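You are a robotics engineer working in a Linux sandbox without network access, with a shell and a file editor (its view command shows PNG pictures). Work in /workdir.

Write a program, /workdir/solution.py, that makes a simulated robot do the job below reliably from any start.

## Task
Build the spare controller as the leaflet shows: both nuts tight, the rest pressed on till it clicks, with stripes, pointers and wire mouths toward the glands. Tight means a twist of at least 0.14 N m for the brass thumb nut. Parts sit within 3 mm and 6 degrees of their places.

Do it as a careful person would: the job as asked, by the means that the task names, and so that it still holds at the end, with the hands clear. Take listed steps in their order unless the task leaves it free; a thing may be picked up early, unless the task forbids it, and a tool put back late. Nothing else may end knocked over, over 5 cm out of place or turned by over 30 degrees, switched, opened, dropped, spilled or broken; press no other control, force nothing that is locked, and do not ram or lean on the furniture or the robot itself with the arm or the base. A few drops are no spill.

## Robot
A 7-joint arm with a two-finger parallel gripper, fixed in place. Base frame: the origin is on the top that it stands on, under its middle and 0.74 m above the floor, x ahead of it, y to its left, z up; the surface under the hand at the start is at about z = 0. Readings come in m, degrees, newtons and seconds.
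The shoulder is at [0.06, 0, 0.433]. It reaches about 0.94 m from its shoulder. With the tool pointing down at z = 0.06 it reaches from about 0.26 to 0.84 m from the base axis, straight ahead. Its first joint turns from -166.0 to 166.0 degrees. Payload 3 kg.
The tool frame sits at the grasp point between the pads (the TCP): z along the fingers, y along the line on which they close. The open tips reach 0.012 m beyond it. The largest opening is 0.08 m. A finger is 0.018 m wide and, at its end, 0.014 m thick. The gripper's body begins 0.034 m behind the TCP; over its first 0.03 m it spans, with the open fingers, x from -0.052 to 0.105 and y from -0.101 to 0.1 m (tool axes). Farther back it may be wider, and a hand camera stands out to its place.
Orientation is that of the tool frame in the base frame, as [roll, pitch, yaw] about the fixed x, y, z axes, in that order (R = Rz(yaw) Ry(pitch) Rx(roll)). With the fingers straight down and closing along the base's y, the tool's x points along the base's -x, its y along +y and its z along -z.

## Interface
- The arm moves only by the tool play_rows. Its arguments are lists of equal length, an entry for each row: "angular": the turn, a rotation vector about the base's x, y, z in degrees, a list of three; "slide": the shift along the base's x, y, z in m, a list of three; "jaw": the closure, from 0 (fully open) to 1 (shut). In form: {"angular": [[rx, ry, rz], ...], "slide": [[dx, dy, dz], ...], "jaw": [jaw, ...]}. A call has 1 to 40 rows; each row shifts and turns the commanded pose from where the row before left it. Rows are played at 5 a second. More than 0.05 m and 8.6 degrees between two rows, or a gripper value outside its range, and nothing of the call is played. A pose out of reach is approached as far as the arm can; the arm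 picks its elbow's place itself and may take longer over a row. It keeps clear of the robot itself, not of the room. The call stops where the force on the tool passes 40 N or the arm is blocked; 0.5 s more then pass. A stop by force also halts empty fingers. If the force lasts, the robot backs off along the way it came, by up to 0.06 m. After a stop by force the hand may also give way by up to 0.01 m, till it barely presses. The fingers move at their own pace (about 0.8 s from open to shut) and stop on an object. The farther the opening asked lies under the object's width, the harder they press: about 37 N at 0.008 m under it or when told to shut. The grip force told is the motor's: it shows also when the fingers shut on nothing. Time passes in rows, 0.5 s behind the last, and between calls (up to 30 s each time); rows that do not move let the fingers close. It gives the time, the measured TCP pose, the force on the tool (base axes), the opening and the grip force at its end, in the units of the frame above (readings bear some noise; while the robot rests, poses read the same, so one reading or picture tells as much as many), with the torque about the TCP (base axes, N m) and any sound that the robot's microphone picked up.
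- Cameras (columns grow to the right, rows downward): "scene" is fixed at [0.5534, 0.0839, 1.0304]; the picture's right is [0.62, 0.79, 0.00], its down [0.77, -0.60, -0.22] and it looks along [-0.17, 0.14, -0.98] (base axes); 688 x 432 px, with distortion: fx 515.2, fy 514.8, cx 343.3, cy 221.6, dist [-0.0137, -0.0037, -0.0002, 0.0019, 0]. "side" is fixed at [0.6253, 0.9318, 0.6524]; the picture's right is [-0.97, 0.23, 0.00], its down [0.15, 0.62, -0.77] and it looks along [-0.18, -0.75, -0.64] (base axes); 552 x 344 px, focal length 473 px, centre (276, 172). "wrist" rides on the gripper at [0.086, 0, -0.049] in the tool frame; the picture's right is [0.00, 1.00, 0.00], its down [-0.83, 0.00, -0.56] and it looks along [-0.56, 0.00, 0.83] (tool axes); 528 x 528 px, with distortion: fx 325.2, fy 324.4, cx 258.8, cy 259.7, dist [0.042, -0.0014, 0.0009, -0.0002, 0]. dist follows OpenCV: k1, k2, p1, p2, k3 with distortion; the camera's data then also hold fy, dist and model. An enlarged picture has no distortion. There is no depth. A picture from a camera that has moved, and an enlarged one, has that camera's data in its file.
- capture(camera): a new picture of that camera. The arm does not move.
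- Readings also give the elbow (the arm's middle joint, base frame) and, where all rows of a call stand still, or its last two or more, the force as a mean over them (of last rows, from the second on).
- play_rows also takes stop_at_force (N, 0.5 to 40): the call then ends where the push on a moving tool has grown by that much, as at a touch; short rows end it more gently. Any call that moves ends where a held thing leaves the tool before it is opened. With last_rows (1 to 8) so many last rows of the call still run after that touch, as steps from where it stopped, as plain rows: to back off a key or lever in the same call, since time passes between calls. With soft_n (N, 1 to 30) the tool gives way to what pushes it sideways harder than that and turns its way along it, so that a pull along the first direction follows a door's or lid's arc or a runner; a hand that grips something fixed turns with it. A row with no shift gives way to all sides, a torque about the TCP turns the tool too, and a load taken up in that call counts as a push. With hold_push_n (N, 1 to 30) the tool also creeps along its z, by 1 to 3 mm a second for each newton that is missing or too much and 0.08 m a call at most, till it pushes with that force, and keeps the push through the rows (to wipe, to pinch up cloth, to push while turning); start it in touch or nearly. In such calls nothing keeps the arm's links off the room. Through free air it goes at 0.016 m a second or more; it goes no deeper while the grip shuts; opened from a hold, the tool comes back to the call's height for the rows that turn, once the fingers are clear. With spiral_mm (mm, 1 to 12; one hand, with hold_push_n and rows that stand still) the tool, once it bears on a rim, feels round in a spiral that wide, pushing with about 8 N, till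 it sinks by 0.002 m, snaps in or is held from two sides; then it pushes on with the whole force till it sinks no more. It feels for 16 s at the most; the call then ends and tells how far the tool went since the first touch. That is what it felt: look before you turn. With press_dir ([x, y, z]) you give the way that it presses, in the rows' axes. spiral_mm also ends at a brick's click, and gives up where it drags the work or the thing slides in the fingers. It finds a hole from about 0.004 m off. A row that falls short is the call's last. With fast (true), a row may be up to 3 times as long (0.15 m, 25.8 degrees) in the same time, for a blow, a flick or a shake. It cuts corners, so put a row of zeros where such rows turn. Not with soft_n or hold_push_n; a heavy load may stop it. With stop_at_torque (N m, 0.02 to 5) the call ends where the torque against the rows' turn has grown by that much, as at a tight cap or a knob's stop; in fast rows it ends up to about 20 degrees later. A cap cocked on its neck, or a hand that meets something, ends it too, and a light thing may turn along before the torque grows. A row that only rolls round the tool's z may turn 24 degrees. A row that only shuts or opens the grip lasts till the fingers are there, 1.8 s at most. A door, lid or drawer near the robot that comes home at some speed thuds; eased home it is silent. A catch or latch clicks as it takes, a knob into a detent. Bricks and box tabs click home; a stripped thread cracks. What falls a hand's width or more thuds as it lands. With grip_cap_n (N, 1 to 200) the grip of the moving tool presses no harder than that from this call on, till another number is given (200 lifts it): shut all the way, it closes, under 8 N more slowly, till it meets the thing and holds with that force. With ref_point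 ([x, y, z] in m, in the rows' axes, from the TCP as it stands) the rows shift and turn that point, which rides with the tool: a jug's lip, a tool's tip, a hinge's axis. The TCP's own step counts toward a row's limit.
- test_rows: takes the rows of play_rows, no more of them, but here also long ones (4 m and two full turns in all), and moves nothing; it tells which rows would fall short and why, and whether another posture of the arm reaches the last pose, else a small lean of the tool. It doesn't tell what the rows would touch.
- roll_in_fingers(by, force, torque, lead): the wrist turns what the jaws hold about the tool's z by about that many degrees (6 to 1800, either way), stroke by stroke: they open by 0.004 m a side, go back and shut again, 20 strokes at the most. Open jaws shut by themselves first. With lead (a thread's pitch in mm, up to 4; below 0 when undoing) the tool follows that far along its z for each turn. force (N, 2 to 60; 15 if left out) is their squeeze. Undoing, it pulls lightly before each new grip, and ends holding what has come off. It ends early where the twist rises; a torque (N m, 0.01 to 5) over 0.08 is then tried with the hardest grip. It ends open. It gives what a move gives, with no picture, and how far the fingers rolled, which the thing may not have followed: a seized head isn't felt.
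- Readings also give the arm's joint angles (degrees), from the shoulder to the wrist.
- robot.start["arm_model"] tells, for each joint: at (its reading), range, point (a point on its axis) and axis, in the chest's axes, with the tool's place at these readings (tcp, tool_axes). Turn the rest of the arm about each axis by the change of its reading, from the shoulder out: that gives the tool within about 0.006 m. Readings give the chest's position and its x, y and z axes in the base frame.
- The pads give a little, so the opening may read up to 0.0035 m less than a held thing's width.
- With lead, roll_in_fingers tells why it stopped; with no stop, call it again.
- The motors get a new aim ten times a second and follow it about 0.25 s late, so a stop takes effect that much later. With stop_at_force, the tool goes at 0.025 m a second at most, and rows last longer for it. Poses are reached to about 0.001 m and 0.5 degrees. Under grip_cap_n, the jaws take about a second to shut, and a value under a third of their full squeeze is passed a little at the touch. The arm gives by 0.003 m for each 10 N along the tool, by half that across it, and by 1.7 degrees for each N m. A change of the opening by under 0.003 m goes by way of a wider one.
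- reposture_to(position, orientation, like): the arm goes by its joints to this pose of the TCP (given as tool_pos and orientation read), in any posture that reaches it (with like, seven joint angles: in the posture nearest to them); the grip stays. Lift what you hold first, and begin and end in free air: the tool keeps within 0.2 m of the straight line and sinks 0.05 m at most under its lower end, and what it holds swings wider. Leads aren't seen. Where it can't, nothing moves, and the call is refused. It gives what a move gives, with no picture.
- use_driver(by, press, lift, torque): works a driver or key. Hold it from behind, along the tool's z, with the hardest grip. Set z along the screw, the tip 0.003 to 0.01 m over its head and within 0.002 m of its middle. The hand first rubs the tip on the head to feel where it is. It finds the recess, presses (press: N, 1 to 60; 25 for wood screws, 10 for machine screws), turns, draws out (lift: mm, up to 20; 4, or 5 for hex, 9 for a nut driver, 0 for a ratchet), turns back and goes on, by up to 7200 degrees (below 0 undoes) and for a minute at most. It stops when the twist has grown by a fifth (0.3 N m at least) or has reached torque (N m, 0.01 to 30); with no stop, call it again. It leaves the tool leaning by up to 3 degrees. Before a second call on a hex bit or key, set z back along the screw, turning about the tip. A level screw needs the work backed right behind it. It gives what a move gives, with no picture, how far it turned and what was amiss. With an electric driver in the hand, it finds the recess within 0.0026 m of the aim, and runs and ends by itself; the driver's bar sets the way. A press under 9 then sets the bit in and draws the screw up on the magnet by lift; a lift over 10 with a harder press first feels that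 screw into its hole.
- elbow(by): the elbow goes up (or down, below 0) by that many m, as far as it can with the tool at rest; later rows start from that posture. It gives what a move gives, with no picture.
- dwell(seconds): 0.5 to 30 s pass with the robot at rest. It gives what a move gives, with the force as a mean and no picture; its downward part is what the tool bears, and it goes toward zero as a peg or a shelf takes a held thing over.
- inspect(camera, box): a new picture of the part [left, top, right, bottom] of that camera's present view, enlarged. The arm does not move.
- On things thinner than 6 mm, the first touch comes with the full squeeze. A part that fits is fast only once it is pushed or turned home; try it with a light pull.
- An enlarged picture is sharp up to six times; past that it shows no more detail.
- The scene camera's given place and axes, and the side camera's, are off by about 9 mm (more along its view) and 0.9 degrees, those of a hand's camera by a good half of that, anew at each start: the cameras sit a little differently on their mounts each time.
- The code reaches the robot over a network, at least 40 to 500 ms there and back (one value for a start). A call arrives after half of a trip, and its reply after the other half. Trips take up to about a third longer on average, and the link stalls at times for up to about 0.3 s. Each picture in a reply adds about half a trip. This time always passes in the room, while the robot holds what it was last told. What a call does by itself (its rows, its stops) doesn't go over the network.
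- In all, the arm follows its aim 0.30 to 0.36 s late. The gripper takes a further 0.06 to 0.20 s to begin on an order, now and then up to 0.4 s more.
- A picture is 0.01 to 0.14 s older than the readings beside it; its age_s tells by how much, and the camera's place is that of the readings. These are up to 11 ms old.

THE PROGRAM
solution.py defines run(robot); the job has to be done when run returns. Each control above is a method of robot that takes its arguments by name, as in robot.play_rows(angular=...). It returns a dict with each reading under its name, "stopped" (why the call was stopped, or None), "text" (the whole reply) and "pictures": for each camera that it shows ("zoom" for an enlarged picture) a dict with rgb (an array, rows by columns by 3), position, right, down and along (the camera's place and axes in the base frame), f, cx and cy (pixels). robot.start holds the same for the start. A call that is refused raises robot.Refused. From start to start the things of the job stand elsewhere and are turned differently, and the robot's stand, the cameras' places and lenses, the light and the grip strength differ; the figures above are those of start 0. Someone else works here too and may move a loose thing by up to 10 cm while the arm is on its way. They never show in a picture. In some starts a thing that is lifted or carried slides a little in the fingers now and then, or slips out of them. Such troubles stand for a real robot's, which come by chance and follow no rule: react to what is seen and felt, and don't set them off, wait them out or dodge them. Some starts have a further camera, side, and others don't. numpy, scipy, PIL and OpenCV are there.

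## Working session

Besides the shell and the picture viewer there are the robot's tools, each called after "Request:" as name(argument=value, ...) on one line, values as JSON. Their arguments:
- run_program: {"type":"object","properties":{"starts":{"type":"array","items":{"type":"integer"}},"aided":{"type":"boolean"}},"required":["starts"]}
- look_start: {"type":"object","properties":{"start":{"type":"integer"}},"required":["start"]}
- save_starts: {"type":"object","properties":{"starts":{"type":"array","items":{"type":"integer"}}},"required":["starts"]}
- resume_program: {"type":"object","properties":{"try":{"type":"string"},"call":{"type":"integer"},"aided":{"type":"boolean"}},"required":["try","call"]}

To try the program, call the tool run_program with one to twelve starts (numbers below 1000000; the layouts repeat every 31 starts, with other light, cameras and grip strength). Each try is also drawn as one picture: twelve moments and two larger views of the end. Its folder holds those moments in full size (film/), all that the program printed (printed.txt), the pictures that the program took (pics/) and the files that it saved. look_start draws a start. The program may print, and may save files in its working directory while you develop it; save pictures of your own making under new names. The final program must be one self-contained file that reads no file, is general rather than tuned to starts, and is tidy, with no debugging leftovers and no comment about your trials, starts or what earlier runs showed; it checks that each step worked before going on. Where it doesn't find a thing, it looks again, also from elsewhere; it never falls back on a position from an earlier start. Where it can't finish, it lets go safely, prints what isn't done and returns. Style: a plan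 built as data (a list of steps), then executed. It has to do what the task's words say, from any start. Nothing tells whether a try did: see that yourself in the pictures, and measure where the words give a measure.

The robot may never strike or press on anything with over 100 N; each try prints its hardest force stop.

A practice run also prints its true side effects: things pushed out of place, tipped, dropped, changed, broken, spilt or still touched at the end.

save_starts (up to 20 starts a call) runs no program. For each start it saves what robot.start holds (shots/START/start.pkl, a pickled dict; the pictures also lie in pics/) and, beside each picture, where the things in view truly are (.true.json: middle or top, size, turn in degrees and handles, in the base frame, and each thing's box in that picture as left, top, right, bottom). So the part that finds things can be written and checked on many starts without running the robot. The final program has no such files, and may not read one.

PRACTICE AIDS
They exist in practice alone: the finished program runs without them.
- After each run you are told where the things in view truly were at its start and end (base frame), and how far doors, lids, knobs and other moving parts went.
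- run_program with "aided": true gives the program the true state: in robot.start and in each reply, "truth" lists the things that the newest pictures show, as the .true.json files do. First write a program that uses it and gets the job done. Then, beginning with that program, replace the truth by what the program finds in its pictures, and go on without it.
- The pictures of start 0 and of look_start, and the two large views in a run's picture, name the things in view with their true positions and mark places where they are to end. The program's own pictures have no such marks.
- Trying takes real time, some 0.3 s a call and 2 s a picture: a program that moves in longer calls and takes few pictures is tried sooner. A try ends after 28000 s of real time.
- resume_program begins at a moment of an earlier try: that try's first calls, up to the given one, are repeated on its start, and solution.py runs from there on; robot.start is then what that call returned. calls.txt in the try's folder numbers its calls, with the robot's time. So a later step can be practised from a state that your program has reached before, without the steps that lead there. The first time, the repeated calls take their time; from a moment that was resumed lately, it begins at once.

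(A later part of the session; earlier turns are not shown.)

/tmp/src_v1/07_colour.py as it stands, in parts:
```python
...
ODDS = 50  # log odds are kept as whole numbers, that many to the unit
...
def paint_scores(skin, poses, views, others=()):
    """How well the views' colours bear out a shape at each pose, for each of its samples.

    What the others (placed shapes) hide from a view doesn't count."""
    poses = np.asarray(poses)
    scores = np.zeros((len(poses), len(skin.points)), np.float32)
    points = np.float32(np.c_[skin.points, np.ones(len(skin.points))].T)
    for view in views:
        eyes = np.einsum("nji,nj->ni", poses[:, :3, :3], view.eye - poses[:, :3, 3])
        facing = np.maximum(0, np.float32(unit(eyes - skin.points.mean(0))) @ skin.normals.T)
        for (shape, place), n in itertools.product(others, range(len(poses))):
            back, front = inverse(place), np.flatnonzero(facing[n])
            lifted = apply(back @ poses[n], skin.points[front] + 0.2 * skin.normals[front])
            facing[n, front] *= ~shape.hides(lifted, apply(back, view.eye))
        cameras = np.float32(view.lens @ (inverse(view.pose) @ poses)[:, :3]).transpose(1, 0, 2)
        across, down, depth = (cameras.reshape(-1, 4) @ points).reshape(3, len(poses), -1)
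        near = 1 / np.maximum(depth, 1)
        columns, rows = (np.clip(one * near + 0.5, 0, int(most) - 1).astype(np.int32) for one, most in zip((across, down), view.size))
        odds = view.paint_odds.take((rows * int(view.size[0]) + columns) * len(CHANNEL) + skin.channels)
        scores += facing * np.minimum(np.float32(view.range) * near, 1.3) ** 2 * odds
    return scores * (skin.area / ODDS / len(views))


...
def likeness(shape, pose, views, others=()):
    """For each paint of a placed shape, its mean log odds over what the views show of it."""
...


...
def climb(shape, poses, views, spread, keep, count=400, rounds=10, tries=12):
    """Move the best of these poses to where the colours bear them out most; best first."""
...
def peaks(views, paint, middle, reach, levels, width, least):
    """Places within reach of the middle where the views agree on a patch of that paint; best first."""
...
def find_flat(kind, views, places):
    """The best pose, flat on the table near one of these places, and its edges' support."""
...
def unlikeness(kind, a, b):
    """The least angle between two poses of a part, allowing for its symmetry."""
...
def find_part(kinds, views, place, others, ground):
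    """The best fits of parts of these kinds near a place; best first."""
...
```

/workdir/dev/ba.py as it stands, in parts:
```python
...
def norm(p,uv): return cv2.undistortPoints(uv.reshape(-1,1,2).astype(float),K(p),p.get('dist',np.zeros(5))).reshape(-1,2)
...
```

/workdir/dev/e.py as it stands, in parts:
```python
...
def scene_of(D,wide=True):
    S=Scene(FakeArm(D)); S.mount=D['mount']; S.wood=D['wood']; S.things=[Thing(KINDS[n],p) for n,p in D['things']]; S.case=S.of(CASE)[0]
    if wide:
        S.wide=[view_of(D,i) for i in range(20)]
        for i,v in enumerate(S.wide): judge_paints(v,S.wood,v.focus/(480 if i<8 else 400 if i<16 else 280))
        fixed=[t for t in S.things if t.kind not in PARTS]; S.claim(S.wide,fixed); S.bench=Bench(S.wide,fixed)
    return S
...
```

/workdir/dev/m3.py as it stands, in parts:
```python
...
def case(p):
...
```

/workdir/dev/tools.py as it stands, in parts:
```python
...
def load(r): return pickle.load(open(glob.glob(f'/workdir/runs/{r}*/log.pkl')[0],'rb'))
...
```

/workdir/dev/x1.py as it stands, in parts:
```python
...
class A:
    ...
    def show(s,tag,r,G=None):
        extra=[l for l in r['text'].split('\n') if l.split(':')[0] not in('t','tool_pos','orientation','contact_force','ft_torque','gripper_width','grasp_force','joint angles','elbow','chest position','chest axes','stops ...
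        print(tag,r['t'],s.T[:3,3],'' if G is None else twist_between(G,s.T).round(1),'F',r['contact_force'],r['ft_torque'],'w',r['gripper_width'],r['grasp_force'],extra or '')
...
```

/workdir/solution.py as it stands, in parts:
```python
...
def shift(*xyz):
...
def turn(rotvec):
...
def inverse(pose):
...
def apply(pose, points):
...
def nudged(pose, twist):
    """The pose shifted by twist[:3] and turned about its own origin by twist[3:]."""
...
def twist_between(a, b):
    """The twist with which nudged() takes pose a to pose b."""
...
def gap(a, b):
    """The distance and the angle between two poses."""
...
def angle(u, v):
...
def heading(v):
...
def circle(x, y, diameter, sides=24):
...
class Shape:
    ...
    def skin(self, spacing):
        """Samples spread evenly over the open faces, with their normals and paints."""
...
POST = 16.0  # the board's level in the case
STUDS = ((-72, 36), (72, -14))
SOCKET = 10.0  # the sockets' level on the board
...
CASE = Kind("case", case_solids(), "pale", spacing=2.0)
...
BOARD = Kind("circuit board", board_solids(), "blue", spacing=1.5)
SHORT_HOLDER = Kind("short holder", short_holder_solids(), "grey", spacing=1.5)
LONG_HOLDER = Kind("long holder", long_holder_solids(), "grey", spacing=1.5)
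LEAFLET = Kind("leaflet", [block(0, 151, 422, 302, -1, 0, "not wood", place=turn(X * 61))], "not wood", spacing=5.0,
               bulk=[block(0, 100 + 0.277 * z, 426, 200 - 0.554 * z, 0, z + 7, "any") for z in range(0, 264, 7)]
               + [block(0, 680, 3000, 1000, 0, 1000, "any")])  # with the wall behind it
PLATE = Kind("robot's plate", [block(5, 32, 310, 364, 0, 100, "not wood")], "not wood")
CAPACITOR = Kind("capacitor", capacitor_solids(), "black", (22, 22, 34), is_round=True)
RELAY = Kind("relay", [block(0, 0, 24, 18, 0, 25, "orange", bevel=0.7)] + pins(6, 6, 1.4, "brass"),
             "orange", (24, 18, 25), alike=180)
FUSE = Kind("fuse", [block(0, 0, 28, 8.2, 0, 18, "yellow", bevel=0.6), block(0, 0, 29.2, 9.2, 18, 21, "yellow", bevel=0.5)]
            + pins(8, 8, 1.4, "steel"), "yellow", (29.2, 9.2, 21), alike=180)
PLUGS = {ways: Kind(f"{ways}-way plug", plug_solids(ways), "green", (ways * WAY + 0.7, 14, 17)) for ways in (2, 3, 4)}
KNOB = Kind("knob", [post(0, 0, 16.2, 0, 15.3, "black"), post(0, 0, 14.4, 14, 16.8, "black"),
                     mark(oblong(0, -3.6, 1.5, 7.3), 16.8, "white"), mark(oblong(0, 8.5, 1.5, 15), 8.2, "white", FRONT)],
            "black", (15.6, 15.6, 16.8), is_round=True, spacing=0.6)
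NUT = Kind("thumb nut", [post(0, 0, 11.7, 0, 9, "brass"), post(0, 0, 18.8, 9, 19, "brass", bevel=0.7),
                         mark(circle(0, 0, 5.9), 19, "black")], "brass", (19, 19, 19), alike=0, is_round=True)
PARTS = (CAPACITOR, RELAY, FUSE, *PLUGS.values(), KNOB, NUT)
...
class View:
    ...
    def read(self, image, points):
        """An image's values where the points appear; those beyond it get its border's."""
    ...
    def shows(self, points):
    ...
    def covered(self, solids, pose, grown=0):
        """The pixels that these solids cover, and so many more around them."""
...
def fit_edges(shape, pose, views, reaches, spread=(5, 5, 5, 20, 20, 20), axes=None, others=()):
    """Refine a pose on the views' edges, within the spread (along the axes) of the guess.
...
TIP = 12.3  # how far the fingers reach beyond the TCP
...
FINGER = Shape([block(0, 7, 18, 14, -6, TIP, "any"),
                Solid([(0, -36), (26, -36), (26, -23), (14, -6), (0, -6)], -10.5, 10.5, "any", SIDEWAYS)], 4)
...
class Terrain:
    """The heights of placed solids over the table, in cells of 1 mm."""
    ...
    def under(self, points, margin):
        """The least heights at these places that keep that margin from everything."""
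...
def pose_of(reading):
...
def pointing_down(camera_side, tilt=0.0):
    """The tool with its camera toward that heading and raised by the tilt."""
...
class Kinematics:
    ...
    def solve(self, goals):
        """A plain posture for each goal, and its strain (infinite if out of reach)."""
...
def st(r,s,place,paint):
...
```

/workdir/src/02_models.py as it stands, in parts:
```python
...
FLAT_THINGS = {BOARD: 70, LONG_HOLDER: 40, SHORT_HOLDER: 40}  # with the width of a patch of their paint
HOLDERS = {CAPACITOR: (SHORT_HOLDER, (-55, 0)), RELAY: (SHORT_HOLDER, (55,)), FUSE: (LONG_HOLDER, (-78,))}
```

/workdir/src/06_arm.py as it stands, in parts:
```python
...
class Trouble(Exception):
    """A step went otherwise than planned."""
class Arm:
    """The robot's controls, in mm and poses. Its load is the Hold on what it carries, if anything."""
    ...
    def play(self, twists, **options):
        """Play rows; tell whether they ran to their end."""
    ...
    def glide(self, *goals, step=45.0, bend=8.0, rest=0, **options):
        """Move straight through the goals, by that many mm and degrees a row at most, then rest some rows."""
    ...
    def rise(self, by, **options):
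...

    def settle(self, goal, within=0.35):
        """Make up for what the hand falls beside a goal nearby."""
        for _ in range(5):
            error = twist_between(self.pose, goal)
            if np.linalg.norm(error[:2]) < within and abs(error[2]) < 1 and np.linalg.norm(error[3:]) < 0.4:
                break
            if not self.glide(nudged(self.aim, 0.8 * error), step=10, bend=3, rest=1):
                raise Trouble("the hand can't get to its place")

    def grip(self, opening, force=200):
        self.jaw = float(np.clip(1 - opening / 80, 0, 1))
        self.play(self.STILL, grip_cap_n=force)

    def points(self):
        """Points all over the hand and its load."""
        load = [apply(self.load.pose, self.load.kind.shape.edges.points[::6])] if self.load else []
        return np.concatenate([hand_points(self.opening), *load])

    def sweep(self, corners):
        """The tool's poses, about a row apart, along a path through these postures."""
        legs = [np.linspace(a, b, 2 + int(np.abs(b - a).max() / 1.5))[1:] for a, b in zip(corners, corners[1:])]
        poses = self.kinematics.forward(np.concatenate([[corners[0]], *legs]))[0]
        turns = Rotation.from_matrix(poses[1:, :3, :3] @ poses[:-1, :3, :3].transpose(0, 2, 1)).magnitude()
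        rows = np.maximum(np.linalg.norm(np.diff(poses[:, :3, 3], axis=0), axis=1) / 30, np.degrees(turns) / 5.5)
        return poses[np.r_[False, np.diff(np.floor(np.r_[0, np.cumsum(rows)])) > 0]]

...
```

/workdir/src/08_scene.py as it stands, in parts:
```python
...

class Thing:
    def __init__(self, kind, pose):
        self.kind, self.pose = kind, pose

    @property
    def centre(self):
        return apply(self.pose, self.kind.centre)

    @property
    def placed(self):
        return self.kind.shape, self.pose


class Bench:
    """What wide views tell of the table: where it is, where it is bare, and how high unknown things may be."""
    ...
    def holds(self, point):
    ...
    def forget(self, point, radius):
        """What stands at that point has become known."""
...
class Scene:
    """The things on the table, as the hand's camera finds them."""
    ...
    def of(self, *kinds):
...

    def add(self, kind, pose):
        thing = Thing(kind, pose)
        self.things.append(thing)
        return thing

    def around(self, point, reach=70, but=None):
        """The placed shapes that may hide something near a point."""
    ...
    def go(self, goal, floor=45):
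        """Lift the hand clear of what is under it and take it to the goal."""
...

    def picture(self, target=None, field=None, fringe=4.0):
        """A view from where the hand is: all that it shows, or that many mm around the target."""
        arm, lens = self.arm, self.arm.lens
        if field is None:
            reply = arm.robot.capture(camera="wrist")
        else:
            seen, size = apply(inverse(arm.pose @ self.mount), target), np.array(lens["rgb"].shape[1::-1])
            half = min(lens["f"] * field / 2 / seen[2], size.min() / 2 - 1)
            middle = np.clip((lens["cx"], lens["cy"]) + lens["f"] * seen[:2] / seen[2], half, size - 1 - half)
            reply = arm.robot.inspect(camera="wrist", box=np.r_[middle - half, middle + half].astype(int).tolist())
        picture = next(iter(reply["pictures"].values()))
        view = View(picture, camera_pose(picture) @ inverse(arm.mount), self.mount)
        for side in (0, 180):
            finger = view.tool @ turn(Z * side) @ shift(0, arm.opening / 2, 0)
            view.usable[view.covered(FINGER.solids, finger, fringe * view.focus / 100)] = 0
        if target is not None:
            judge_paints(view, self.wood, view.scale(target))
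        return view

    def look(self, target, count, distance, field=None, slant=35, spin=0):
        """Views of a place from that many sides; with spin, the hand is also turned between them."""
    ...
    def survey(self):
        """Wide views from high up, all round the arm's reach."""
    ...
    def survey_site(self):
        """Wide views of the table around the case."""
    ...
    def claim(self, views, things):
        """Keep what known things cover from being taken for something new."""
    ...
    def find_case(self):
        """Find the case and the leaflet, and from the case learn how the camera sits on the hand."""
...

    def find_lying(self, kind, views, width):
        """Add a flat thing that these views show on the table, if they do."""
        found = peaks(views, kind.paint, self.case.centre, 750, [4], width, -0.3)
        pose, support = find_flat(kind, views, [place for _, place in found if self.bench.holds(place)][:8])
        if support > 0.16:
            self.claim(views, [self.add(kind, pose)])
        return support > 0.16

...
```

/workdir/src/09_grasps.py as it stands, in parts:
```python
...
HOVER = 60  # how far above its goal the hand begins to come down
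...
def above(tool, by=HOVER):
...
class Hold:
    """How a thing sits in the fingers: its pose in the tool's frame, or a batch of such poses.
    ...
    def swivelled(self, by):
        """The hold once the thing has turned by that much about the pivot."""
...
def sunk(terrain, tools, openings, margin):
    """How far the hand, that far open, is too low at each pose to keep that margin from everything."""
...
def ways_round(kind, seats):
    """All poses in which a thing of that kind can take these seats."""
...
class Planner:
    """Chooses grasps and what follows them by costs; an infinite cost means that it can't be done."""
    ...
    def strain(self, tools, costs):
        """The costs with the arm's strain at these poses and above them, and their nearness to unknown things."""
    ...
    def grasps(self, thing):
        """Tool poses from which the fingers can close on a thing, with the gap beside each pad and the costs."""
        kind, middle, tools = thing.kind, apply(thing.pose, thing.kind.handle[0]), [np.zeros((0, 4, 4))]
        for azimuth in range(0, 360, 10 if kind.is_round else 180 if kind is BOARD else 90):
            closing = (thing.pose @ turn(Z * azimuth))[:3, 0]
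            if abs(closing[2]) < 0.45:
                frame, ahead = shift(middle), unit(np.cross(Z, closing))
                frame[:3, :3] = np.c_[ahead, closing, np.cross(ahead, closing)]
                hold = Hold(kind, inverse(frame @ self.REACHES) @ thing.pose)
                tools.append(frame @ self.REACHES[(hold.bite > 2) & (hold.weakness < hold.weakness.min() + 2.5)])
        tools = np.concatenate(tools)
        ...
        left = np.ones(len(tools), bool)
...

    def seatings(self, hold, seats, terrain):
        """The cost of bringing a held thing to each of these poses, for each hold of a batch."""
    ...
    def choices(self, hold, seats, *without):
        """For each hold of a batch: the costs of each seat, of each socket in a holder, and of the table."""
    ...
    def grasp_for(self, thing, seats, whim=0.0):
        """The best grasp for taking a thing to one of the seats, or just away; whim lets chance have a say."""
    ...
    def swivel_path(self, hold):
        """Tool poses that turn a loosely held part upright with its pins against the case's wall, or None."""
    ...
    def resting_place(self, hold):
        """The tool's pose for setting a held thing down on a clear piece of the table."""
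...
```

View /workdir/pics/a.png

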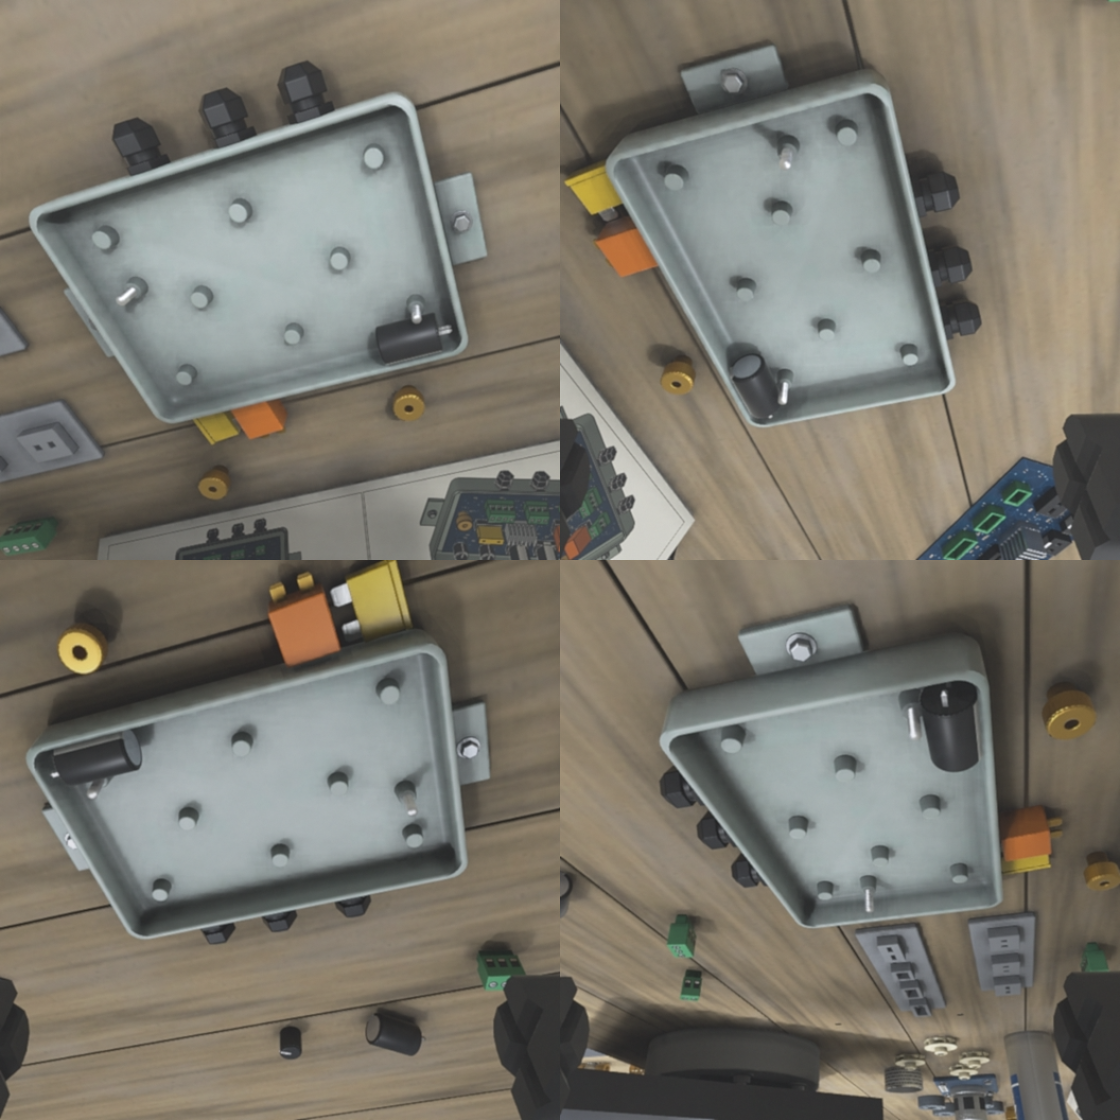

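```bash
cd /workdir && python3 - <<'E'
def sub(f,a,b,n=1):
    s=open(f).read(); assert s.count(a)>=1,(f,a); open(f,'w').write(s.replace(a,b,n))
sub('src/09_grasps.py',"10 if kind.is_round else 180 if kind is BOARD else 90","10 if kind.is_round else 90")
f='src/06_arm.py'
s=open(f).read()
a=s.index('    def settle('); b=s.index('    def grip(')
s=s[:a]+'''    def settle(self, goal, within=0.35):
        """Make up for what the hand falls beside a goal nearby; later moves keep that allowance."""
        for _ in range(5):
            error = twist_between(self.pose, goal)
            if np.linalg.norm(error[:2]) < within and abs(error[2]) < 1 and np.linalg.norm(error[3:]) < 0.4:
                break
            if not self.glide(nudged(self.aim, 0.8 * error), step=10, bend=3, rest=1):
                raise Trouble("the hand can't get to its place")
        self.aim = nudged(self.pose, twist_between(self.pose, goal) * min(1, 0.5 / (gap(self.pose, goal)[0] + 1e-6)))

    def feel(self, goal, force, step):
        """Move to a goal or until something is touched; tell how far above the goal the hand ends."""
        self.glide(goal, step=step, bend=2, rest=1, stop_at_force=force)
        return self.pose[2, 3] - goal[2, 3]

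'''+s[b:]
open(f,'w').write(s)

f='src/08_scene.py'
sub(f,'''class Thing:
    def __init__(self, kind, pose):
        self.kind, self.pose = kind, pose
''','''class Thing:
    def __init__(self, kind, pose):
        self.kind, self.pose = kind, pose
        self.loose = kind in PARTS or kind in FLAT_THINGS
''')
sub(f,'''    def add(self, kind, pose):''','''    def loose(self, *kinds):
        return [thing for thing in self.of(*kinds) if thing.loose]

    def add(self, kind, pose):''')
sub(f,'''    def picture(self, target=None, field=None, fringe=4.0):
        """A view from where the hand is: all that it shows, or that many mm around the target."""''','''    def picture(self, target=None, field=None, past_hand=True):
        """A view from where the hand is: all that it shows, or that many mm around the target."""''')
sub(f,'''        for side in (0, 180):
            finger = view.tool @ turn(Z * side) @ shift(0, arm.opening / 2, 0)
            view.usable[view.covered(FINGER.solids, finger, fringe * view.focus / 100)] = 0
''','''        for shape, pose in arm.in_view() if past_hand else ():
            view.usable[view.covered(shape.solids, view.tool @ pose, view.focus / 25)] = 0
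''')
s=open(f).read()
a=s.index('    def find_lying(')
s=s[:a]+'''    def find_lying(self, kind, views):
        """Add a flat thing that these views show on the table, if they do."""
        found = peaks(views, kind.paint, self.case.centre, 750, [4], FLAT_THINGS[kind], -0.3)
        pose, support = find_flat(kind, views, [place for _, place in found if self.bench.holds(place)][:8])
        if support > 0.16 and all(gap(pose, thing.pose)[0] > 40 for thing in self.of(*FLAT_THINGS)):
            self.claim(views, [self.add(kind, pose)])

    def study_flat(self, thing):
        """Look closely at a flat thing on the table and correct its pose."""
        pose, support = find_flat(thing.kind, self.look(thing.centre, 3, 270, 250), [thing.centre])
        if support < 0.16:
            self.things.remove(thing)
            raise Trouble(f"the {thing.kind.name} isn't where it was", thing.centre)
        thing.pose = pose

    def study(self, place, paint):
        """Look closely at a place and add the loose part of that paint that lies there, if there is one."""
        views = self.look(place, 3, 250, 130)
        self.claim(views, self.things)
        found = peaks(views, paint, place, 36, self.LEVELS, 12, 0.3) if len(views) > 1 else []
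        if not found:
            return None
        place = max(found, key=lambda peak: peak[0] - np.linalg.norm(peak[1][:2] - place[:2]) / 30)[1]
        ground = self.terrain().under(place + np.c_[circle(0, 0, 18, 12), np.zeros(12)], 0).min()
        others = self.around(place)
        fits = find_part([kind for kind in PARTS if kind.paint == paint], views, place, others, ground * (ground > 1))
        if not fits or fits[0].support < 0.2 or likeness(fits[0].kind.shape, fits[0].pose, views, others)[paint] < 0.5:
            return None
        part = Thing(fits[0].kind, fits[0].pose)
        if any(thing.kind.shape.distance(apply(inverse(thing.pose), [part.centre]))[0] < 2
               for thing in self.things if thing not in self.loose(*PARTS)):
            return None
        twins = [thing for thing in self.loose(*PARTS) if np.linalg.norm(thing.centre - part.centre) < 8]
        self.things = [thing for thing in self.things if thing not in twins] + [part]
        self.bench.forget(part.centre, part.kind.shape.radius + 12)
        self.claim(self.wide, [part])
        return part

    def lacking(self):
        """The kinds of which fewer are known than there are."""
        known = [thing.kind for thing in self.things] + [self.arm.load and self.arm.load.kind]
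        return [kind for kind in (*FLAT_THINGS, *PARTS) if known.count(kind) < PARTS.get(kind, 1)]

    def pursue(self, kind):
        """Study the likeliest places in the wide views until all parts of a kind are known."""
        misses = []
        while kind in self.lacking() and len(misses) < 4:
            found = peaks(self.wide, kind.paint, self.case.centre, 750, self.LEVELS[::3], 12, 0.1)
            found.sort(key=lambda peak: max(0, np.linalg.norm(peak[1] - self.case.centre) - 350) / 200 - peak[0])
            places = [place for _, place in found if self.bench.holds(place) and 150 < np.hypot(*place[:2]) < 960
                      and all(np.linalg.norm(place[:2] - missed[:2]) > 20 for missed in misses)]
            if not places:
                break
            known = len(self.things)
            if not self.study(places[0], kind.paint) or len(self.things) == known:
                misses.append(places[0])

    def gather(self):
        """Add the things that are lacking, as far as the wide views show them."""
        self.claim(self.wide, self.things)
        for kind in self.lacking():
            if kind in FLAT_THINGS:
                self.find_lying(kind, self.wide)
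        for kind in self.lacking():
            if kind in PARTS:
                self.pursue(kind)

    def renew(self, views):
        """Take new wide views: forget the loose things that they show to be gone, and find what is lacking."""
        for thing in self.loose(*PARTS, *FLAT_THINGS):
            showing = [view for view in views if view.shows(thing.centre)]
            paints = likeness(thing.kind.shape, thing.pose, showing, self.around(thing.centre, but=thing))
            if len(showing) > 1 and paints[thing.kind.paint] < 0.2:
                self.things.remove(thing)
        self.wide = views
        self.gather()

    def search(self, place):
        """Look again round a place, and then over the whole table as long as something is lacking."""
        self.renew(self.look(place * (1, 1, 0), 4, 400, slant=25))
        if self.lacking():
            self.renew(self.survey() + self.survey_site())

    def take_stock(self):
        """Find the case, the board, the holders and the parts."""
        self.find_case()
        self.gather()
        if self.lacking():
            self.renew(self.survey() + self.survey_site())
        self.bench = Bench(self.wide, self.things)

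    def confirm(self, thing):
        """Whether a view from where the hand is shows a thing as known; its pose follows by a few mm."""
        shape, others = thing.kind.shape, self.around(thing.centre, but=thing)
        view = self.picture(thing.centre, 2 * shape.radius + 25)
        pose, support = fit_edges(shape, thing.pose, [view], (2.5, 1.5, 1), np.array([1, 1, 1e-3, 1e-3, 1e-3, 2]), others=others)
        if support.mean() < 0.15 or likeness(shape, pose, [view], others)[thing.kind.paint] < 0.4:
            return False
        thing.pose = pose
        return True

    def measure_hold(self):
        """The load's pose in the fingers, as a view of it shows."""
        hold = self.arm.load
        kind, shape, fingers = hold.kind, hold.kind.shape, self.arm.in_view()[:2]
        view = self.picture(apply(self.arm.pose @ hold.pose, shape.middle), 2 * shape.radius + 20, past_hand=False)
        view.pose = self.mount
        return fit_hold(kind, hold.pose, view, fingers)
'''
open(f,'w').write(s)
sub('src/06_arm.py','''    def sweep(self''','''    def in_view(self):
        """The fingers and the load, placed in the tool's frame."""
        fingers = [(FINGER, turn(Z * side) @ shift(0, self.opening / 2, 0)) for side in (0, 180)]
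        return fingers + ([(self.load.kind.shape, self.load.pose)] if self.load else [])

    def sweep(self''')
sub('src/07_colour.py',"return scores * (skin.area / ODDS / len(views))","return scores * (skin.area / ODDS / max(1, len(views)))")
open('src/07_colour.py','a').write('''

def fit_hold(kind, pose, view, fingers):
    """A held thing's pose in the tool's frame, found near the expected one, and its edges' support."""
    shape, axes = kind.shape, np.c_[np.cross(Y, pose[:3, 2]), Y, pose[:3, 2]]
    spread = (2, 0.2, 2, 0.3, 5, 10 if kind.is_round and kind.alike else 0.3)
    guesses = [pose, climb(shape, pose[None].repeat(8, 0), [view], np.array([4, 0, 4, 0, 8, 0]), (8, 2), 2500)[0][0]]
    fits = [fit_edges(shape, guess, [view], (1.8, 1.2, 0.8, 0.6), spread, axes, fingers) for guess in guesses]
    pose, support = max(fits, key=lambda fit: fit[1].sum())
    return pose, support.mean()
''')
E
cat > src/10_skills.py <<'E'


# ---------------------------------------------------------------- handling

class Fitter:
    """Takes things up, turns them and puts them in their places."""

    LIGHT, FIRM = 4, 200  # limits of the grip: one that lets a part swivel, and none
    PRESS = 24  # the force with which a part is pressed home
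    TIGHT = 0.2  # the twist for a nut, in N m

    def __init__(self, robot):
        self.arm = Arm(robot)
        self.scene = Scene(self.arm)
        self.planner = Planner(self.scene)
        self.whim = 0.0

    def come_down(self, tool, short):
        """From above, stop that far short of a pose and get exactly over it."""
        if self.arm.feel(above(tool, short), 5, 4) > 3:
            raise Trouble("something is under the hand")
        self.arm.settle(above(tool, short))

    def pick(self, grasp):
        arm, thing, hold = self.arm, grasp.thing, grasp.hold
        self.scene.go(above(thing.pose @ inverse(hold.pose)))
        arm.grip(hold.width + 2 * grasp.spare)
        if not self.scene.confirm(thing):
            self.scene.things.remove(thing)
            raise Trouble(f"the {thing.kind.name} isn't where it was", thing.centre)
        tool = thing.pose @ inverse(hold.pose)
        self.come_down(tool, 30)
        if arm.feel(tool, 4, 2) > 3:
            raise Trouble(f"the fingers don't get round the {thing.kind.name}")
        if arm.reply["stopped"]:
            arm.rise(0.8)
        arm.grip(0, self.LIGHT if grasp.swivel else self.FIRM)
        if not -4 < arm.opening - hold.width < 2.5:
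            arm.grip(max(arm.opening, hold.width) + 2 * grasp.spare)
            raise Trouble(f"the fingers didn't close on the {thing.kind.name} as planned")
        self.scene.things.remove(thing)
        arm.load = Hold(thing.kind, shift(apply(inverse(arm.pose), tool[:3, 3]) * (1, 0, 1)) @ hold.pose)
        arm.rise(12, step=4)
        arm.rise(HOVER - 12, step=12)

    def examine(self):
        """Bring the hold up to date; tell whether it was about as expected."""
        expected = self.arm.load
        pose, support = self.scene.measure_hold()
        if support > 0.12:
            self.arm.load = Hold(expected.kind, pose)
        distance, turned = gap(expected.pose, self.arm.load.pose)
        return distance < 2 and turned < 5

    def swivel(self):
        """Turn the loosely held part upright by stroking its pins against the case's wall."""
        arm, path = self.arm, self.planner.swivel_path(self.arm.load)
        if path is not None:
            self.scene.go(above(path[0]))
            self.come_down(path[0], 0)
            arm.glide(*path[1:], step=5, bend=5, stop_at_force=10)
            arm.load = arm.load.swivelled(arm.load.lean)
            arm.rise(HOVER, step=12)

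    def let_go(self, spare):
        """Open the fingers by that much on each side and lift the hand; the load is then a thing on its own."""
        arm, hold, self.arm.load = self.arm, self.arm.load, None
        thing = self.scene.add(hold.kind, arm.pose @ hold.pose)
        arm.grip(hold.width + 2 * spare)
        arm.rise(24, step=4)
        arm.rise(HOVER - 24, step=12)
        return thing

    def restudy(self, thing):
        """Look at a thing that was just let go of."""
        if thing.kind in FLAT_THINGS:
            return self.scene.study_flat(thing)
        self.scene.things.remove(thing)
        if not self.scene.study(thing.centre, thing.kind.paint):
            raise Trouble(f"the {thing.kind.name} isn't where it was put", thing.centre)

    def set_down(self):
        """Put the load on a clear piece of the table."""
        tool = self.planner.resting_place(self.arm.load)
        self.scene.go(above(tool))
        self.arm.feel(above(tool, 8), 4, 4)
        if not self.arm.reply["stopped"]:
            self.arm.feel(above(tool, -6), 2.5, 1)
        self.restudy(self.let_go(5))

    def enter(self, seat, within):
        """Lower the load into or onto its seat, feeling for the way in; tell whether it got that near."""
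        arm, hold = self.arm, self.arm.load
        tool = seat @ inverse(hold.pose)
        self.come_down(tool, hold.kind.entry + 3)
        if arm.feel(above(tool, -1), 4, 1) > within:
            arm.play(arm.STILL.repeat(3, 0), hold_push_n=10, spiral_mm=4, press_dir=[0, 0, -1])
            arm.aim = arm.pose
        return arm.pose[2, 3] - tool[2, 3] < within

    def unload(self):
        """Take the pressure off what the hand bears on."""
        for _ in range(3):
            force = np.asarray(self.arm.reply["contact_force"])
            if np.linalg.norm(force) > 3:
                self.arm.glide(shift(force / 3.2) @ self.arm.aim, step=3, rest=2)

    def park(self):
        """Stand the load in its holder, to take it up again another way."""
        kind = self.arm.load.kind
        holder = self.scene.of(HOLDERS[kind][0])[0]
        self.scene.study_flat(holder)
        sockets = self.planner.sockets(kind)
        socket = sockets[self.planner.seatings(self.arm.load, sockets, self.scene.terrain()).argmin()]
        self.scene.go(above(socket @ inverse(self.arm.load.pose)))
        self.examine()
        if not self.enter(socket, kind.entry - 3):
            raise Trouble(f"the {kind.name} doesn't go into its holder", holder.centre)
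        self.unload()
        self.restudy(self.let_go(4))

    def bring(self, seats):
        """Take the load over the best of these seats and return that seat, or else park it or set it down."""
        for _ in range(4):
            costs = self.planner.choices(self.arm.load, seats)
            least = [cost.min(initial=np.inf) for cost in costs]
            if min(least) < least[0] or not len(seats):
                break
            seat = seats[costs[0].argmin()]
            self.scene.go(above(seat @ inverse(self.arm.load.pose)))
            if self.examine():
                return seat
        self.park() if least[1] < least[2] else self.set_down()
        return None

    def fetch(self, things, seats):
        """Take up the handiest of these things, and bring it over a seat if it can go straight there."""
        grasp = min((self.planner.grasp_for(thing, seats, self.whim) for thing in things), key=lambda grasp: grasp.cost)
        if grasp.cost == np.inf:
            raise Trouble(f"the fingers have no room at the {grasp.thing.kind.name}")
        self.pick(grasp)
        for _ in range(2 * grasp.swivel):
            if self.arm.load.swivels:
                self.swivel()
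                self.examine()
        self.arm.grip(0, self.FIRM)
        return self.bring(seats)

    def insert(self, kind, seats, within):
        """Get a loose thing of that kind that near to one of the seats, and return the seat."""
        for _ in range(4):
            if not self.scene.loose(kind):
                raise Trouble(f"no {kind.name} is to be seen")
            seat = self.fetch(self.scene.loose(kind), ways_round(kind, seats))
            for _ in range(3 * (seat is not None)):
                if self.enter(seat, within):
                    return seat
                self.arm.glide(above(seat @ inverse(self.arm.load.pose)), step=6)
                self.examine()
            if self.arm.load:
                raise Trouble(f"the {kind.name} doesn't go into its place")
        raise Trouble(f"no way was found to hold the {kind.name} over its place")

    def press_with_tips(self, part, seat):
        """Press a part home with the shut fingers."""
        arm, top = self.arm, apply(seat, Z * (part.kind.size[2] + TIP))
        tools = np.array([shift(top) @ pointing_down(side) for side in range(0, 360, 15)])
        terrain = self.scene.terrain(part)
        tool = tools[self.planner.strain(tools, sunk(terrain, tools, 0, 1) + sunk(terrain, tools, 0, 4) / 10).argmin()]
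        self.scene.go(above(tool))
        arm.grip(0, self.FIRM)
        self.come_down(tool, part.kind.entry + 6)
        arm.feel(above(tool, -15), self.PRESS, 1)
        arm.glide(above(tool), step=6)

    def sits(self, thing, seat, count=2):
        """Whether new views show a thing in its seat."""
        shape, others = thing.kind.shape, self.scene.around(thing.centre, but=thing)
        views = self.scene.look(apply(seat, shape.middle), count, 250, 2 * shape.radius + 30, slant=40)
        pose, support = fit_edges(shape, seat, views, (3, 2, 1.3, 0.9), (2, 2, 3, 2, 2, 5), others=others)
        seen = support.mean() > 0.15 and likeness(shape, pose, views, others)[thing.kind.paint] > 0.3
        thing.pose = pose
        return seen and gap(pose, seat)[0] < 2 and unlikeness(thing.kind, pose, seat) < 5

    def screw(self, seat):
        """Run down the nut that sits on its stud; tell whether it got tight."""
        arm = self.arm
        tools = np.array([seat @ shift(0, 0, 26) @ pointing_down(side) for side in range(0, 360, 30)])
        joints, strains = arm.kinematics.solve(tools)
        tool = tools[(strains + np.abs(joints[:, 6] - arm.joints[6]) / 100).argmin()]
        self.scene.go(above(tool))
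        arm.grip(30)
        self.come_down(tool, 0)
        for _ in range(5):
            text = arm.note(arm.robot.roll_in_fingers(by=720, lead=1.0, torque=self.TIGHT))["stopped"]
            if text:
                break
        arm.aim = arm.pose
        arm.grip(34)
        arm.rise(HOVER, step=8)
        return "torque asked for" in (text or "")
E
cat > src/11_plan.py <<'E'


# ---------------------------------------------------------------- the job

class Job(Fitter):
    """The steps of the leaflet. Each either ends with its work checked or raises Trouble."""

    ATTEMPTS = 6

    def take_stock(self):
        self.scene.take_stock()

    def clear_site(self):
        """Take away the parts that lie in the case or on the board."""
        for _ in range(8):
            sites = [(thing.kind.shape, inverse(thing.pose)) for thing in self.scene.of(CASE, BOARD)]
            lying = [part for part in self.scene.loose(*PARTS) for shape, back in sites
                     if shape.distance(apply(back, [part.centre]) * (1, 1, 0) + Z * (shape.low[2] + 1 + 4 * (shape is CASE.shape)))[0] < 0]
            if not lying:
                return
            self.fetch(lying, ways_round(lying[0].kind, []))
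        raise Trouble("the case doesn't get empty")

    def set_board(self):
        seat = self.scene.case.pose @ shift(0, 0, POST)
        self.clear_site()
        for board in self.scene.loose(BOARD):
            self.scene.study_flat(board)
        self.insert(BOARD, [seat], 3)
        self.unload()
        board = self.let_go(5)
        if not self.sits(board, seat, 4):
            raise Trouble("the board doesn't lie on its posts")
        board.loose = False

    def seats(self, kind, places):
        """The seats at these places on the board that are still free."""
        seats = [self.scene.of(BOARD)[0].pose @ shift(place) for place in places]
        fixed = [part for part in self.scene.of(kind) if not part.loose]
        return [seat for seat in seats if all(gap(seat, part.pose)[0] > 8 for part in fixed)]

    def fasten(self, kind, *places):
        while self.seats(kind, places):
            seat = self.insert(kind, self.seats(kind, places), 7)
            self.unload()
            nut = self.let_go(4)
            if not (self.screw(seat) and self.sits(nut, seat)):
                raise Trouble("the nut isn't tight on the board")
            nut.loose = False

    def press_on(self, kind, *places):
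        while self.seats(kind, places):
            self.arm.sounds = ""
            seat = self.insert(kind, self.seats(kind, places), kind.entry - 2)
            self.arm.feel(above(seat @ inverse(self.arm.load.pose), -15), self.PRESS, 1)
            self.unload()
            part = self.let_go(2.2)
            if not self.arm.sounds:
                self.press_with_tips(part, seat)
            if not self.sits(part, seat):
                raise Trouble(f"the {kind.name} doesn't sit in its place")
            part.loose = False

    def recover(self, trouble):
        """Get the hand free and empty, and look again at what lies where."""
        arm = self.arm
        place = trouble.args[1] if len(trouble.args) > 1 else arm.pose[:3, 3]
        if arm.load and arm.opening < arm.load.width - 4.5:
            arm.load = None
        if arm.load:
            self.set_down()
        if self.scene.case:
            self.scene.search(place)

    def perform(self, step):
        """Do a step, recovering from what goes wrong; return the last trouble if it can't be done."""
        trouble = None
        for attempt in range(self.ATTEMPTS):
            self.whim = 0.7 * attempt
            try:
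                if trouble:
                    self.recover(trouble)
                step.action(self, *step.arguments)
                return None
            except Trouble as new:
                trouble = new
                print(f"{step.title}: {trouble.args[0]}")
        return trouble

    def withdraw(self):
        """Leave the hand empty and high above the table."""
        try:
            if self.arm.load:
                self.set_down()
            self.scene.go(turn(Z * heading(self.arm.pose[:3, 3])) @ shift(430, 0, 330) @ pointing_down(180))
        except Trouble as trouble:
            print(trouble.args[0])


def step(title, action, *arguments):
    return SimpleNamespace(title=title, action=action, arguments=arguments)


PLAN = [  # places are in the board's frame
    step("find the things", Job.take_stock),
    step("board onto the studs", Job.set_board),
    step("both nuts tight", Job.fasten, NUT, *((x, y, 2) for x, y in STUDS)),
    step("both capacitors", Job.press_on, CAPACITOR, (-36, 33, SOCKET), (-4, 33, SOCKET)),
    step("relay", Job.press_on, RELAY, (-52, -2, SOCKET)),
    step("fuse", Job.press_on, FUSE, (38, 0, SOCKET)),
    step("two-way plug", Job.press_on, PLUGS[2], (-50, -36, SOCKET)),
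    step("three-way plug", Job.press_on, PLUGS[3], (-12, -36, SOCKET)),
    step("four-way plug", Job.press_on, PLUGS[4], (32, -36, SOCKET)),
    step("both knobs", Job.press_on, KNOB, (34, 34, 10.5), (66, 34, 10.5)),
]


def run(robot):
    job = Job(robot)
    for number, step in enumerate(PLAN):
        if job.perform(step):
            print("Not done:", "; ".join(left.title for left in PLAN[number:]))
            break
    else:
        print("The controller is built.")
    job.withdraw()
E
cat > dev/hook.py <<'E'


# ======== development only
import pickle,time,os,traceback,resource
np.set_printoptions(precision=2,suppress=True,linewidth=200)
LOG=[]; TRUTH={}; STATES={}; FULL=[]; RESUME=None; ONLY=None
NAMES={'capacitor':'capac','relay':'relay','fuse':'blade fuse','2-way plug':'two-way','3-way plug':'three-way','4-way plug':'four-way','knob':'control knob','thumb nut':'thumb nut','circuit board':'circuit b','short holder':'short parts','long holder':'long parts'}
KINDS={k.name:k for k in (CASE,BOARD,SHORT_HOLDER,LONG_HOLDER,LEAFLET,PLATE,*PARTS)}
BORING=('t','tool_pos','orientation','contact_force','ft_torque','gripper_width','grasp_force','joint angles','elbow','chest position','chest axes','stops so far',"joints allow a turn about the tool's z of")
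class Spy:
    def __init__(s,r): s.r=r; s.start=r.start; s.Refused=r.Refused; s.n=0; s.truth=[]; s.t=0; s.tag=''
    def __getattr__(s,name):
        f=getattr(s.r,name)
        def call(**k):
            s.n+=1; r=f(**k); s.t=r.get('t',s.t)
            if name in('capture','inspect'):
                s.truth=r.get('truth') or []
                for t in s.truth:
                    if 'centre' in t: TRUTH[t['name'],tuple(np.round(t['centre'],2))]=t
                p=dict(list(r['pictures'].values())[0]); p['rgb']=cv2.imencode('.png',p['rgb'])[1]; L=JOB.arm.load
                LOG.append(dict(n=s.n,pic=p,tool=pose_of(r) if 'tool_pos' in r else None,truth=s.truth,w=r.get('gripper_width'),load=L and (L.kind.name,L.pose),tag='/'.join(STACK),things=[(t.kind.name,t.pose) for t in JOB.scene.things]))
            else:
                o={a:b for a,b in k.items() if a not in('slide','angular','jaw')}
                FULL.append(f"{s.n} {s.t:.0f} {'/'.join(STACK[-3:])} {name if name!='play_rows' else len(k['jaw'])} {o or ''} {np.round(pose_of(r)[:3,3],1)} F{r['contact_force']} w{r['gripper_width']*1000:.1f} "+' | '.join(l for l in r['text'].split('\n') if l.split(':')[0] not in BORING))
            return r
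        return call
def say(*a): print(f'[{SPY.n} {SPY.t:.0f}]',*a,flush=True); FULL.append('>> '+' '.join(map(str,a)))
def note(*a): FULL.append('>> '+' '.join(map(str,a)))
def versus(kind,pose):
    T=[t for t in SPY.truth if NAMES.get(kind.name,'??') in t['name'] and 'centre' in t]
    if not T: return ''
    c=apply(pose,kind.shape.middle); t=min(T,key=lambda t:np.linalg.norm(np.array(t['centre'])*1000-c))
    dy=(heading(pose[:3,0])-t['yaw']+180)%360-180; dy=0 if not kind.alike else (dy+90)%180-90 if kind.alike==180 else dy
    return f"err {(c-np.array(t['centre'])*1000).round(1)} yaw {dy:.0f} tilt {angle(pose[:3,2],Z):.0f}/{t['tilt']}"
STACK=[]
def wrap(owner,name,after=None,stack=False):
    f=owner[name] if isinstance(owner,dict) else getattr(owner,name)
    def g(*a,**k):
        if stack: STACK.append(name)
        try: r=f(*a,**k)
        finally:
            if stack: STACK.pop()
        if after: after(r,*a,**k)
        return r
    if isinstance(owner,dict): owner[name]=g
    else: setattr(owner,name,g)
def dump():
    scene=JOB.scene
    pickle.dump(dict(log=LOG,truth=list(TRUTH.values()),nominal=scene.arm.mount,mount=scene.mount,wood=scene.wood,things=STATES[min(STATES)]['things'] if STATES else [(t.kind.name,t.pose,t.loose) for t in scene.things],start={k:v for k,v in SPY.start.items() if k!='pictures'}),open('log.pkl','wb'))
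    pickle.dump(STATES,open('states.pkl','wb')); open('full.txt','w').write('\n'.join(FULL)+'\n')
def keep(title):
    S=JOB.scene; B=S.bench
    if B: STATES[SPY.n]=dict(title=title,things=[(t.kind.name,t.pose,t.loose) for t in S.things],mount=S.mount,nominal=JOB.arm.mount,wood=S.wood,heights=np.uint16(B.heights[::5,::5]),bare=np.packbits(B.bare),top=np.packbits(B.top),aim=JOB.arm.aim,jaw=JOB.arm.jaw,start=START)
def restore(st):
    S=JOB.scene; S.things=[]
    for n,p,l in st['things']: S.add(KINDS[n],p).loose=l
    S.case=S.of(CASE)[0]; S.mount=st['mount']; JOB.arm.mount=st['nominal']; S.wood=st['wood']; JOB.arm.jaw=st['jaw']
    B=S.bench=Bench.__new__(Bench); rows,columns=np.indices(np.array(Terrain.CELLS)//5); B.places=np.dstack([columns+.5,rows+.5,0*rows])*5+np.r_[Terrain.CORNER,0]
    B.heights=cv2.resize(np.float32(st['heights']),Terrain.CELLS[::-1],interpolation=cv2.INTER_NEAREST); B.bare,B.top=(np.unpackbits(st[k]).reshape(rows.shape)>0 for k in('bare','top'))
for n in 'come_down pick examine swivel let_go restudy set_down enter unload park press_with_tips sits screw recover'.split(): wrap(Job,n,stack=True)
for n in 'go study study_flat confirm survey'.split(): wrap(Scene,n,stack=True)
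wrap(Arm,'settle',lambda r,s,g,**k: note('settled',twist_between(g,s.pose).round(2)),True)
wrap(globals(),'calibrate',lambda r,p,v,n: note('calibrate',round(r[2],3),twist_between(n,r[1]).round(1),round(heading(r[0][:3,0]),1)))
wrap(globals(),'find_flat',lambda r,k,*a: note('flat',k.name,round(r[1],2),r[0] is not None and versus(k,r[0])))
LAST={}
wrap(globals(),'likeness',lambda r,*a: LAST.__setitem__('like',r))
wrap(globals(),'fit_edges',lambda r,*a,**k: LAST.__setitem__('fit',r))
wrap(Scene,'study',lambda r,s,place,paint: (note if r else say)('study',paint,place.round(),r and (r.kind.name,versus(r.kind,r.pose),round(LAST['like'][paint],2))))
def conf(f):
    def g(s,t):
        p=t.pose; r=f(s,t); (note if r else say)('confirm',t.kind.name,r,twist_between(p,LAST['fit'][0]).round(1),round(LAST['fit'][1].mean(),2),round(LAST['like'][t.kind.paint],2),versus(t.kind,t.pose)); return r
    return g
Scene.confirm=conf(Scene.confirm)
wrap(globals(),'fit_hold',lambda r,k,p,*a: note('hold',k.name,'moved',twist_between(p@shift(k.centre),r[0]@shift(k.centre)).round(1),round(r[1],2),versus(k,JOB.arm.pose@r[0])))
wrap(Job,'sits',lambda r,s,t,seat,*a: (note if r else say)('sits',t.kind.name,r,twist_between(seat,t.pose).round(1),round(LAST['fit'][1].mean(),2),round(LAST['like'][t.kind.paint],2),versus(t.kind,t.pose),s.arm.sounds))
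wrap(Job,'enter',lambda r,s,seat,w: (note if r else say)('enter',s.arm.load.kind.name,r,twist_between(seat@inverse(s.arm.load.pose),s.arm.pose).round(1)))
def gf(r,s,t,*a): note('grasp',t.kind.name,t.centre.round(),round(r.cost,1),r.cost<np.inf and f"lean {r.hold.lean:.0f} w {r.hold.width:.0f} bite {r.hold.bite:.1f} spare {r.spare} swivel {r.swivel}")
wrap(Planner,'grasp_for',gf)
def perf(f):
    def g(s,st):
        global RESUME
        if RESUME:
            if st.title!=RESUME['title']: return None
            restore(RESUME); RESUME=None
        if ONLY and ONLY[0]<=0: return None
        if ONLY: ONLY[0]-=1
        keep(st.title); note('STEP',st.title); r=f(s,st); dump(); return r
    return g
Job.perform=perf(Job.perform)
_init=Job.__init__
def init(s,robot):
    global JOB; JOB=s; _init(s,robot)
Job.__init__=init
_run=run
def run(robot):
    global SPY,START
    SPY=Spy(robot); START={k:v for k,v in robot.start.items() if k!='pictures'}; t0=time.time(); c0=time.process_time()
    if RESUME:
        START=RESUME['start']; SPY.start={**robot.start,'arm_model':START['arm_model'],'chest position':START['chest position'],'pictures':{'wrist':START['lens']}}
    else: START['lens']={**robot.start['pictures']['wrist'],'rgb':np.zeros((528,528,0))}
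    try: _run(SPY)
    except Exception: traceback.print_exc(); print(traceback.format_exc()[-900:])
    finally: dump(); say('end',len(LOG),'pictures',round(time.time()-t0),'s real',round(time.process_time()-c0),'s cpu',resource.getrusage(0).ru_maxrss//1000,'MB')
E
cat > res <<'E'
#!/usr/bin/env python3
# res RUN [title-prefix [steps]] : list states or build solution.py to resume at one
import sys,glob,pickle,subprocess,base64,zlib
d=glob.glob(f'/workdir/runs/{sys.argv[1]}*')[0]; S=pickle.load(open(d+'/states.pkl','rb'))
if len(sys.argv)<3: print({n:s['title'] for n,s in S.items()}); sys.exit()
n=[n for n,s in S.items() if s['title'].startswith(sys.argv[2])][0]
open('/tmp/res.py','w').write(f"import base64,zlib\nRESUME=pickle.loads(zlib.decompress(base64.b64decode({base64.b64encode(zlib.compress(pickle.dumps(S[n])))!r})))\n"+(f"ONLY=[{sys.argv[3]}]\n" if len(sys.argv)>3 else ''))
subprocess.run(['./mk','dev/hook.py','/tmp/res.py']+sys.argv[4:],cwd='/workdir'); print('resume',d.split('/')[-1],'call',n)
E
chmod +x res; sed -i "s/S.things=\[Thing(KINDS\[n\],p) for n,p in D\['things'\]\]/S.things=[Thing(KINDS[t[0]],t[1]) for t in D['things']]/" dev/e.py
echo 'ONLY=[2]' > /tmp/o.py; ./mk dev/hook.py /tmp/o.py && python3 -c "import solution" && (nohup sh -c 'while true; do echo $(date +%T) $(free -m | sed -n 2p) $(ps -eo rss,pcpu,comm --sort=-rss | sed -n 2,4p); sleep 30; done' > /tmp/mem.log 2>&1 &)
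```

```text
(no output)
```

Request:
run_program(starts=[0], aided=true)

```text
start 0: the program ran to its end; ended at 440 s after 180 calls; force stops 0; side effects: none; picture: runs/022_start0/film.png
truly, at the start (base frame, m): circuit board middle [0.531, 0.401, 0.013], turned -143.0 degrees; capacitor middle [0.373, -0.146, 0.011], turned 50.0 degrees; capacitor middle [0.348, 0.112, 0.011], turned 8.0 degrees; relay middle [0.405, 0.19, 0.009], turned -177.0 degrees; blade fuse middle [0.279, 0.218, 0.004], turned 96.0 degrees; two-way terminal plug middle [0.251, 0.062, 0.012], turned 76.0 degrees; three-way terminal plug middle [0.554, 0.211, 0.02], turned 6.0 degrees; four-way terminal plug middle [0.457, -0.082, 0.012], turned 66.0 degrees; control knob middle [0.421, 0.335, 0.009], turned -123.0 degrees; control knob middle [0.652, 0.17, 0.009], turned 37.0 degrees; brass thumb nut middle [0.445, 0.286, 0.01], turned 143.0 degrees; brass thumb nut middle [0.708, 0.276, 0.01], turned -28.0 degrees; leaflet middle [0.711, 0.016, 0.133], turned -134.0 degrees; long parts holder middle [0.35, 0.046, 0.007], turned -135.0 degrees; short parts holder middle [0.424, 0.0, 0.007], turned -135.0 degrees
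truly, at the end (base frame, m): circuit board middle [0.549, 0.216, 0.029], turned -135.0 degrees; capacitor middle [0.373, -0.146, 0.011], turned 50.0 degrees; capacitor middle [0.348, 0.112, 0.011], turned 8.0 degrees; relay middle [0.405, 0.19, 0.009], turned -177.0 degrees; blade fuse middle [0.279, 0.218, 0.004], turned 96.0 degrees; two-way terminal plug middle [0.251, 0.062, 0.012], turned 76.0 degrees; three-way terminal plug middle [0.346, 0.426, 0.012], turned 150.0 degrees; four-way terminal plug middle [0.457, -0.082, 0.012], turned 66.0 degrees; control knob middle [0.421, 0.335, 0.009], turned -123.0 degrees; control knob middle [0.652, 0.17, 0.009], turned 37.0 degrees; brass thumb nut middle [0.445, 0.286, 0.01], turned 143.0 degrees; brass thumb nut middle [0.708, 0.276, 0.01], turned -28.0 degrees; long parts holder middle [0.35, 0.046, 0.007], turned -135.0 degrees; short parts holder middle [0.424, 0.0, 0.007], turned -135.0 degrees; leaflet middle [0.711, 0.016, 0.133], turned -134.0 degrees
The controller is built.
[180 440] end 66 pictures 467 s real 78 s cpu 542 MB
```

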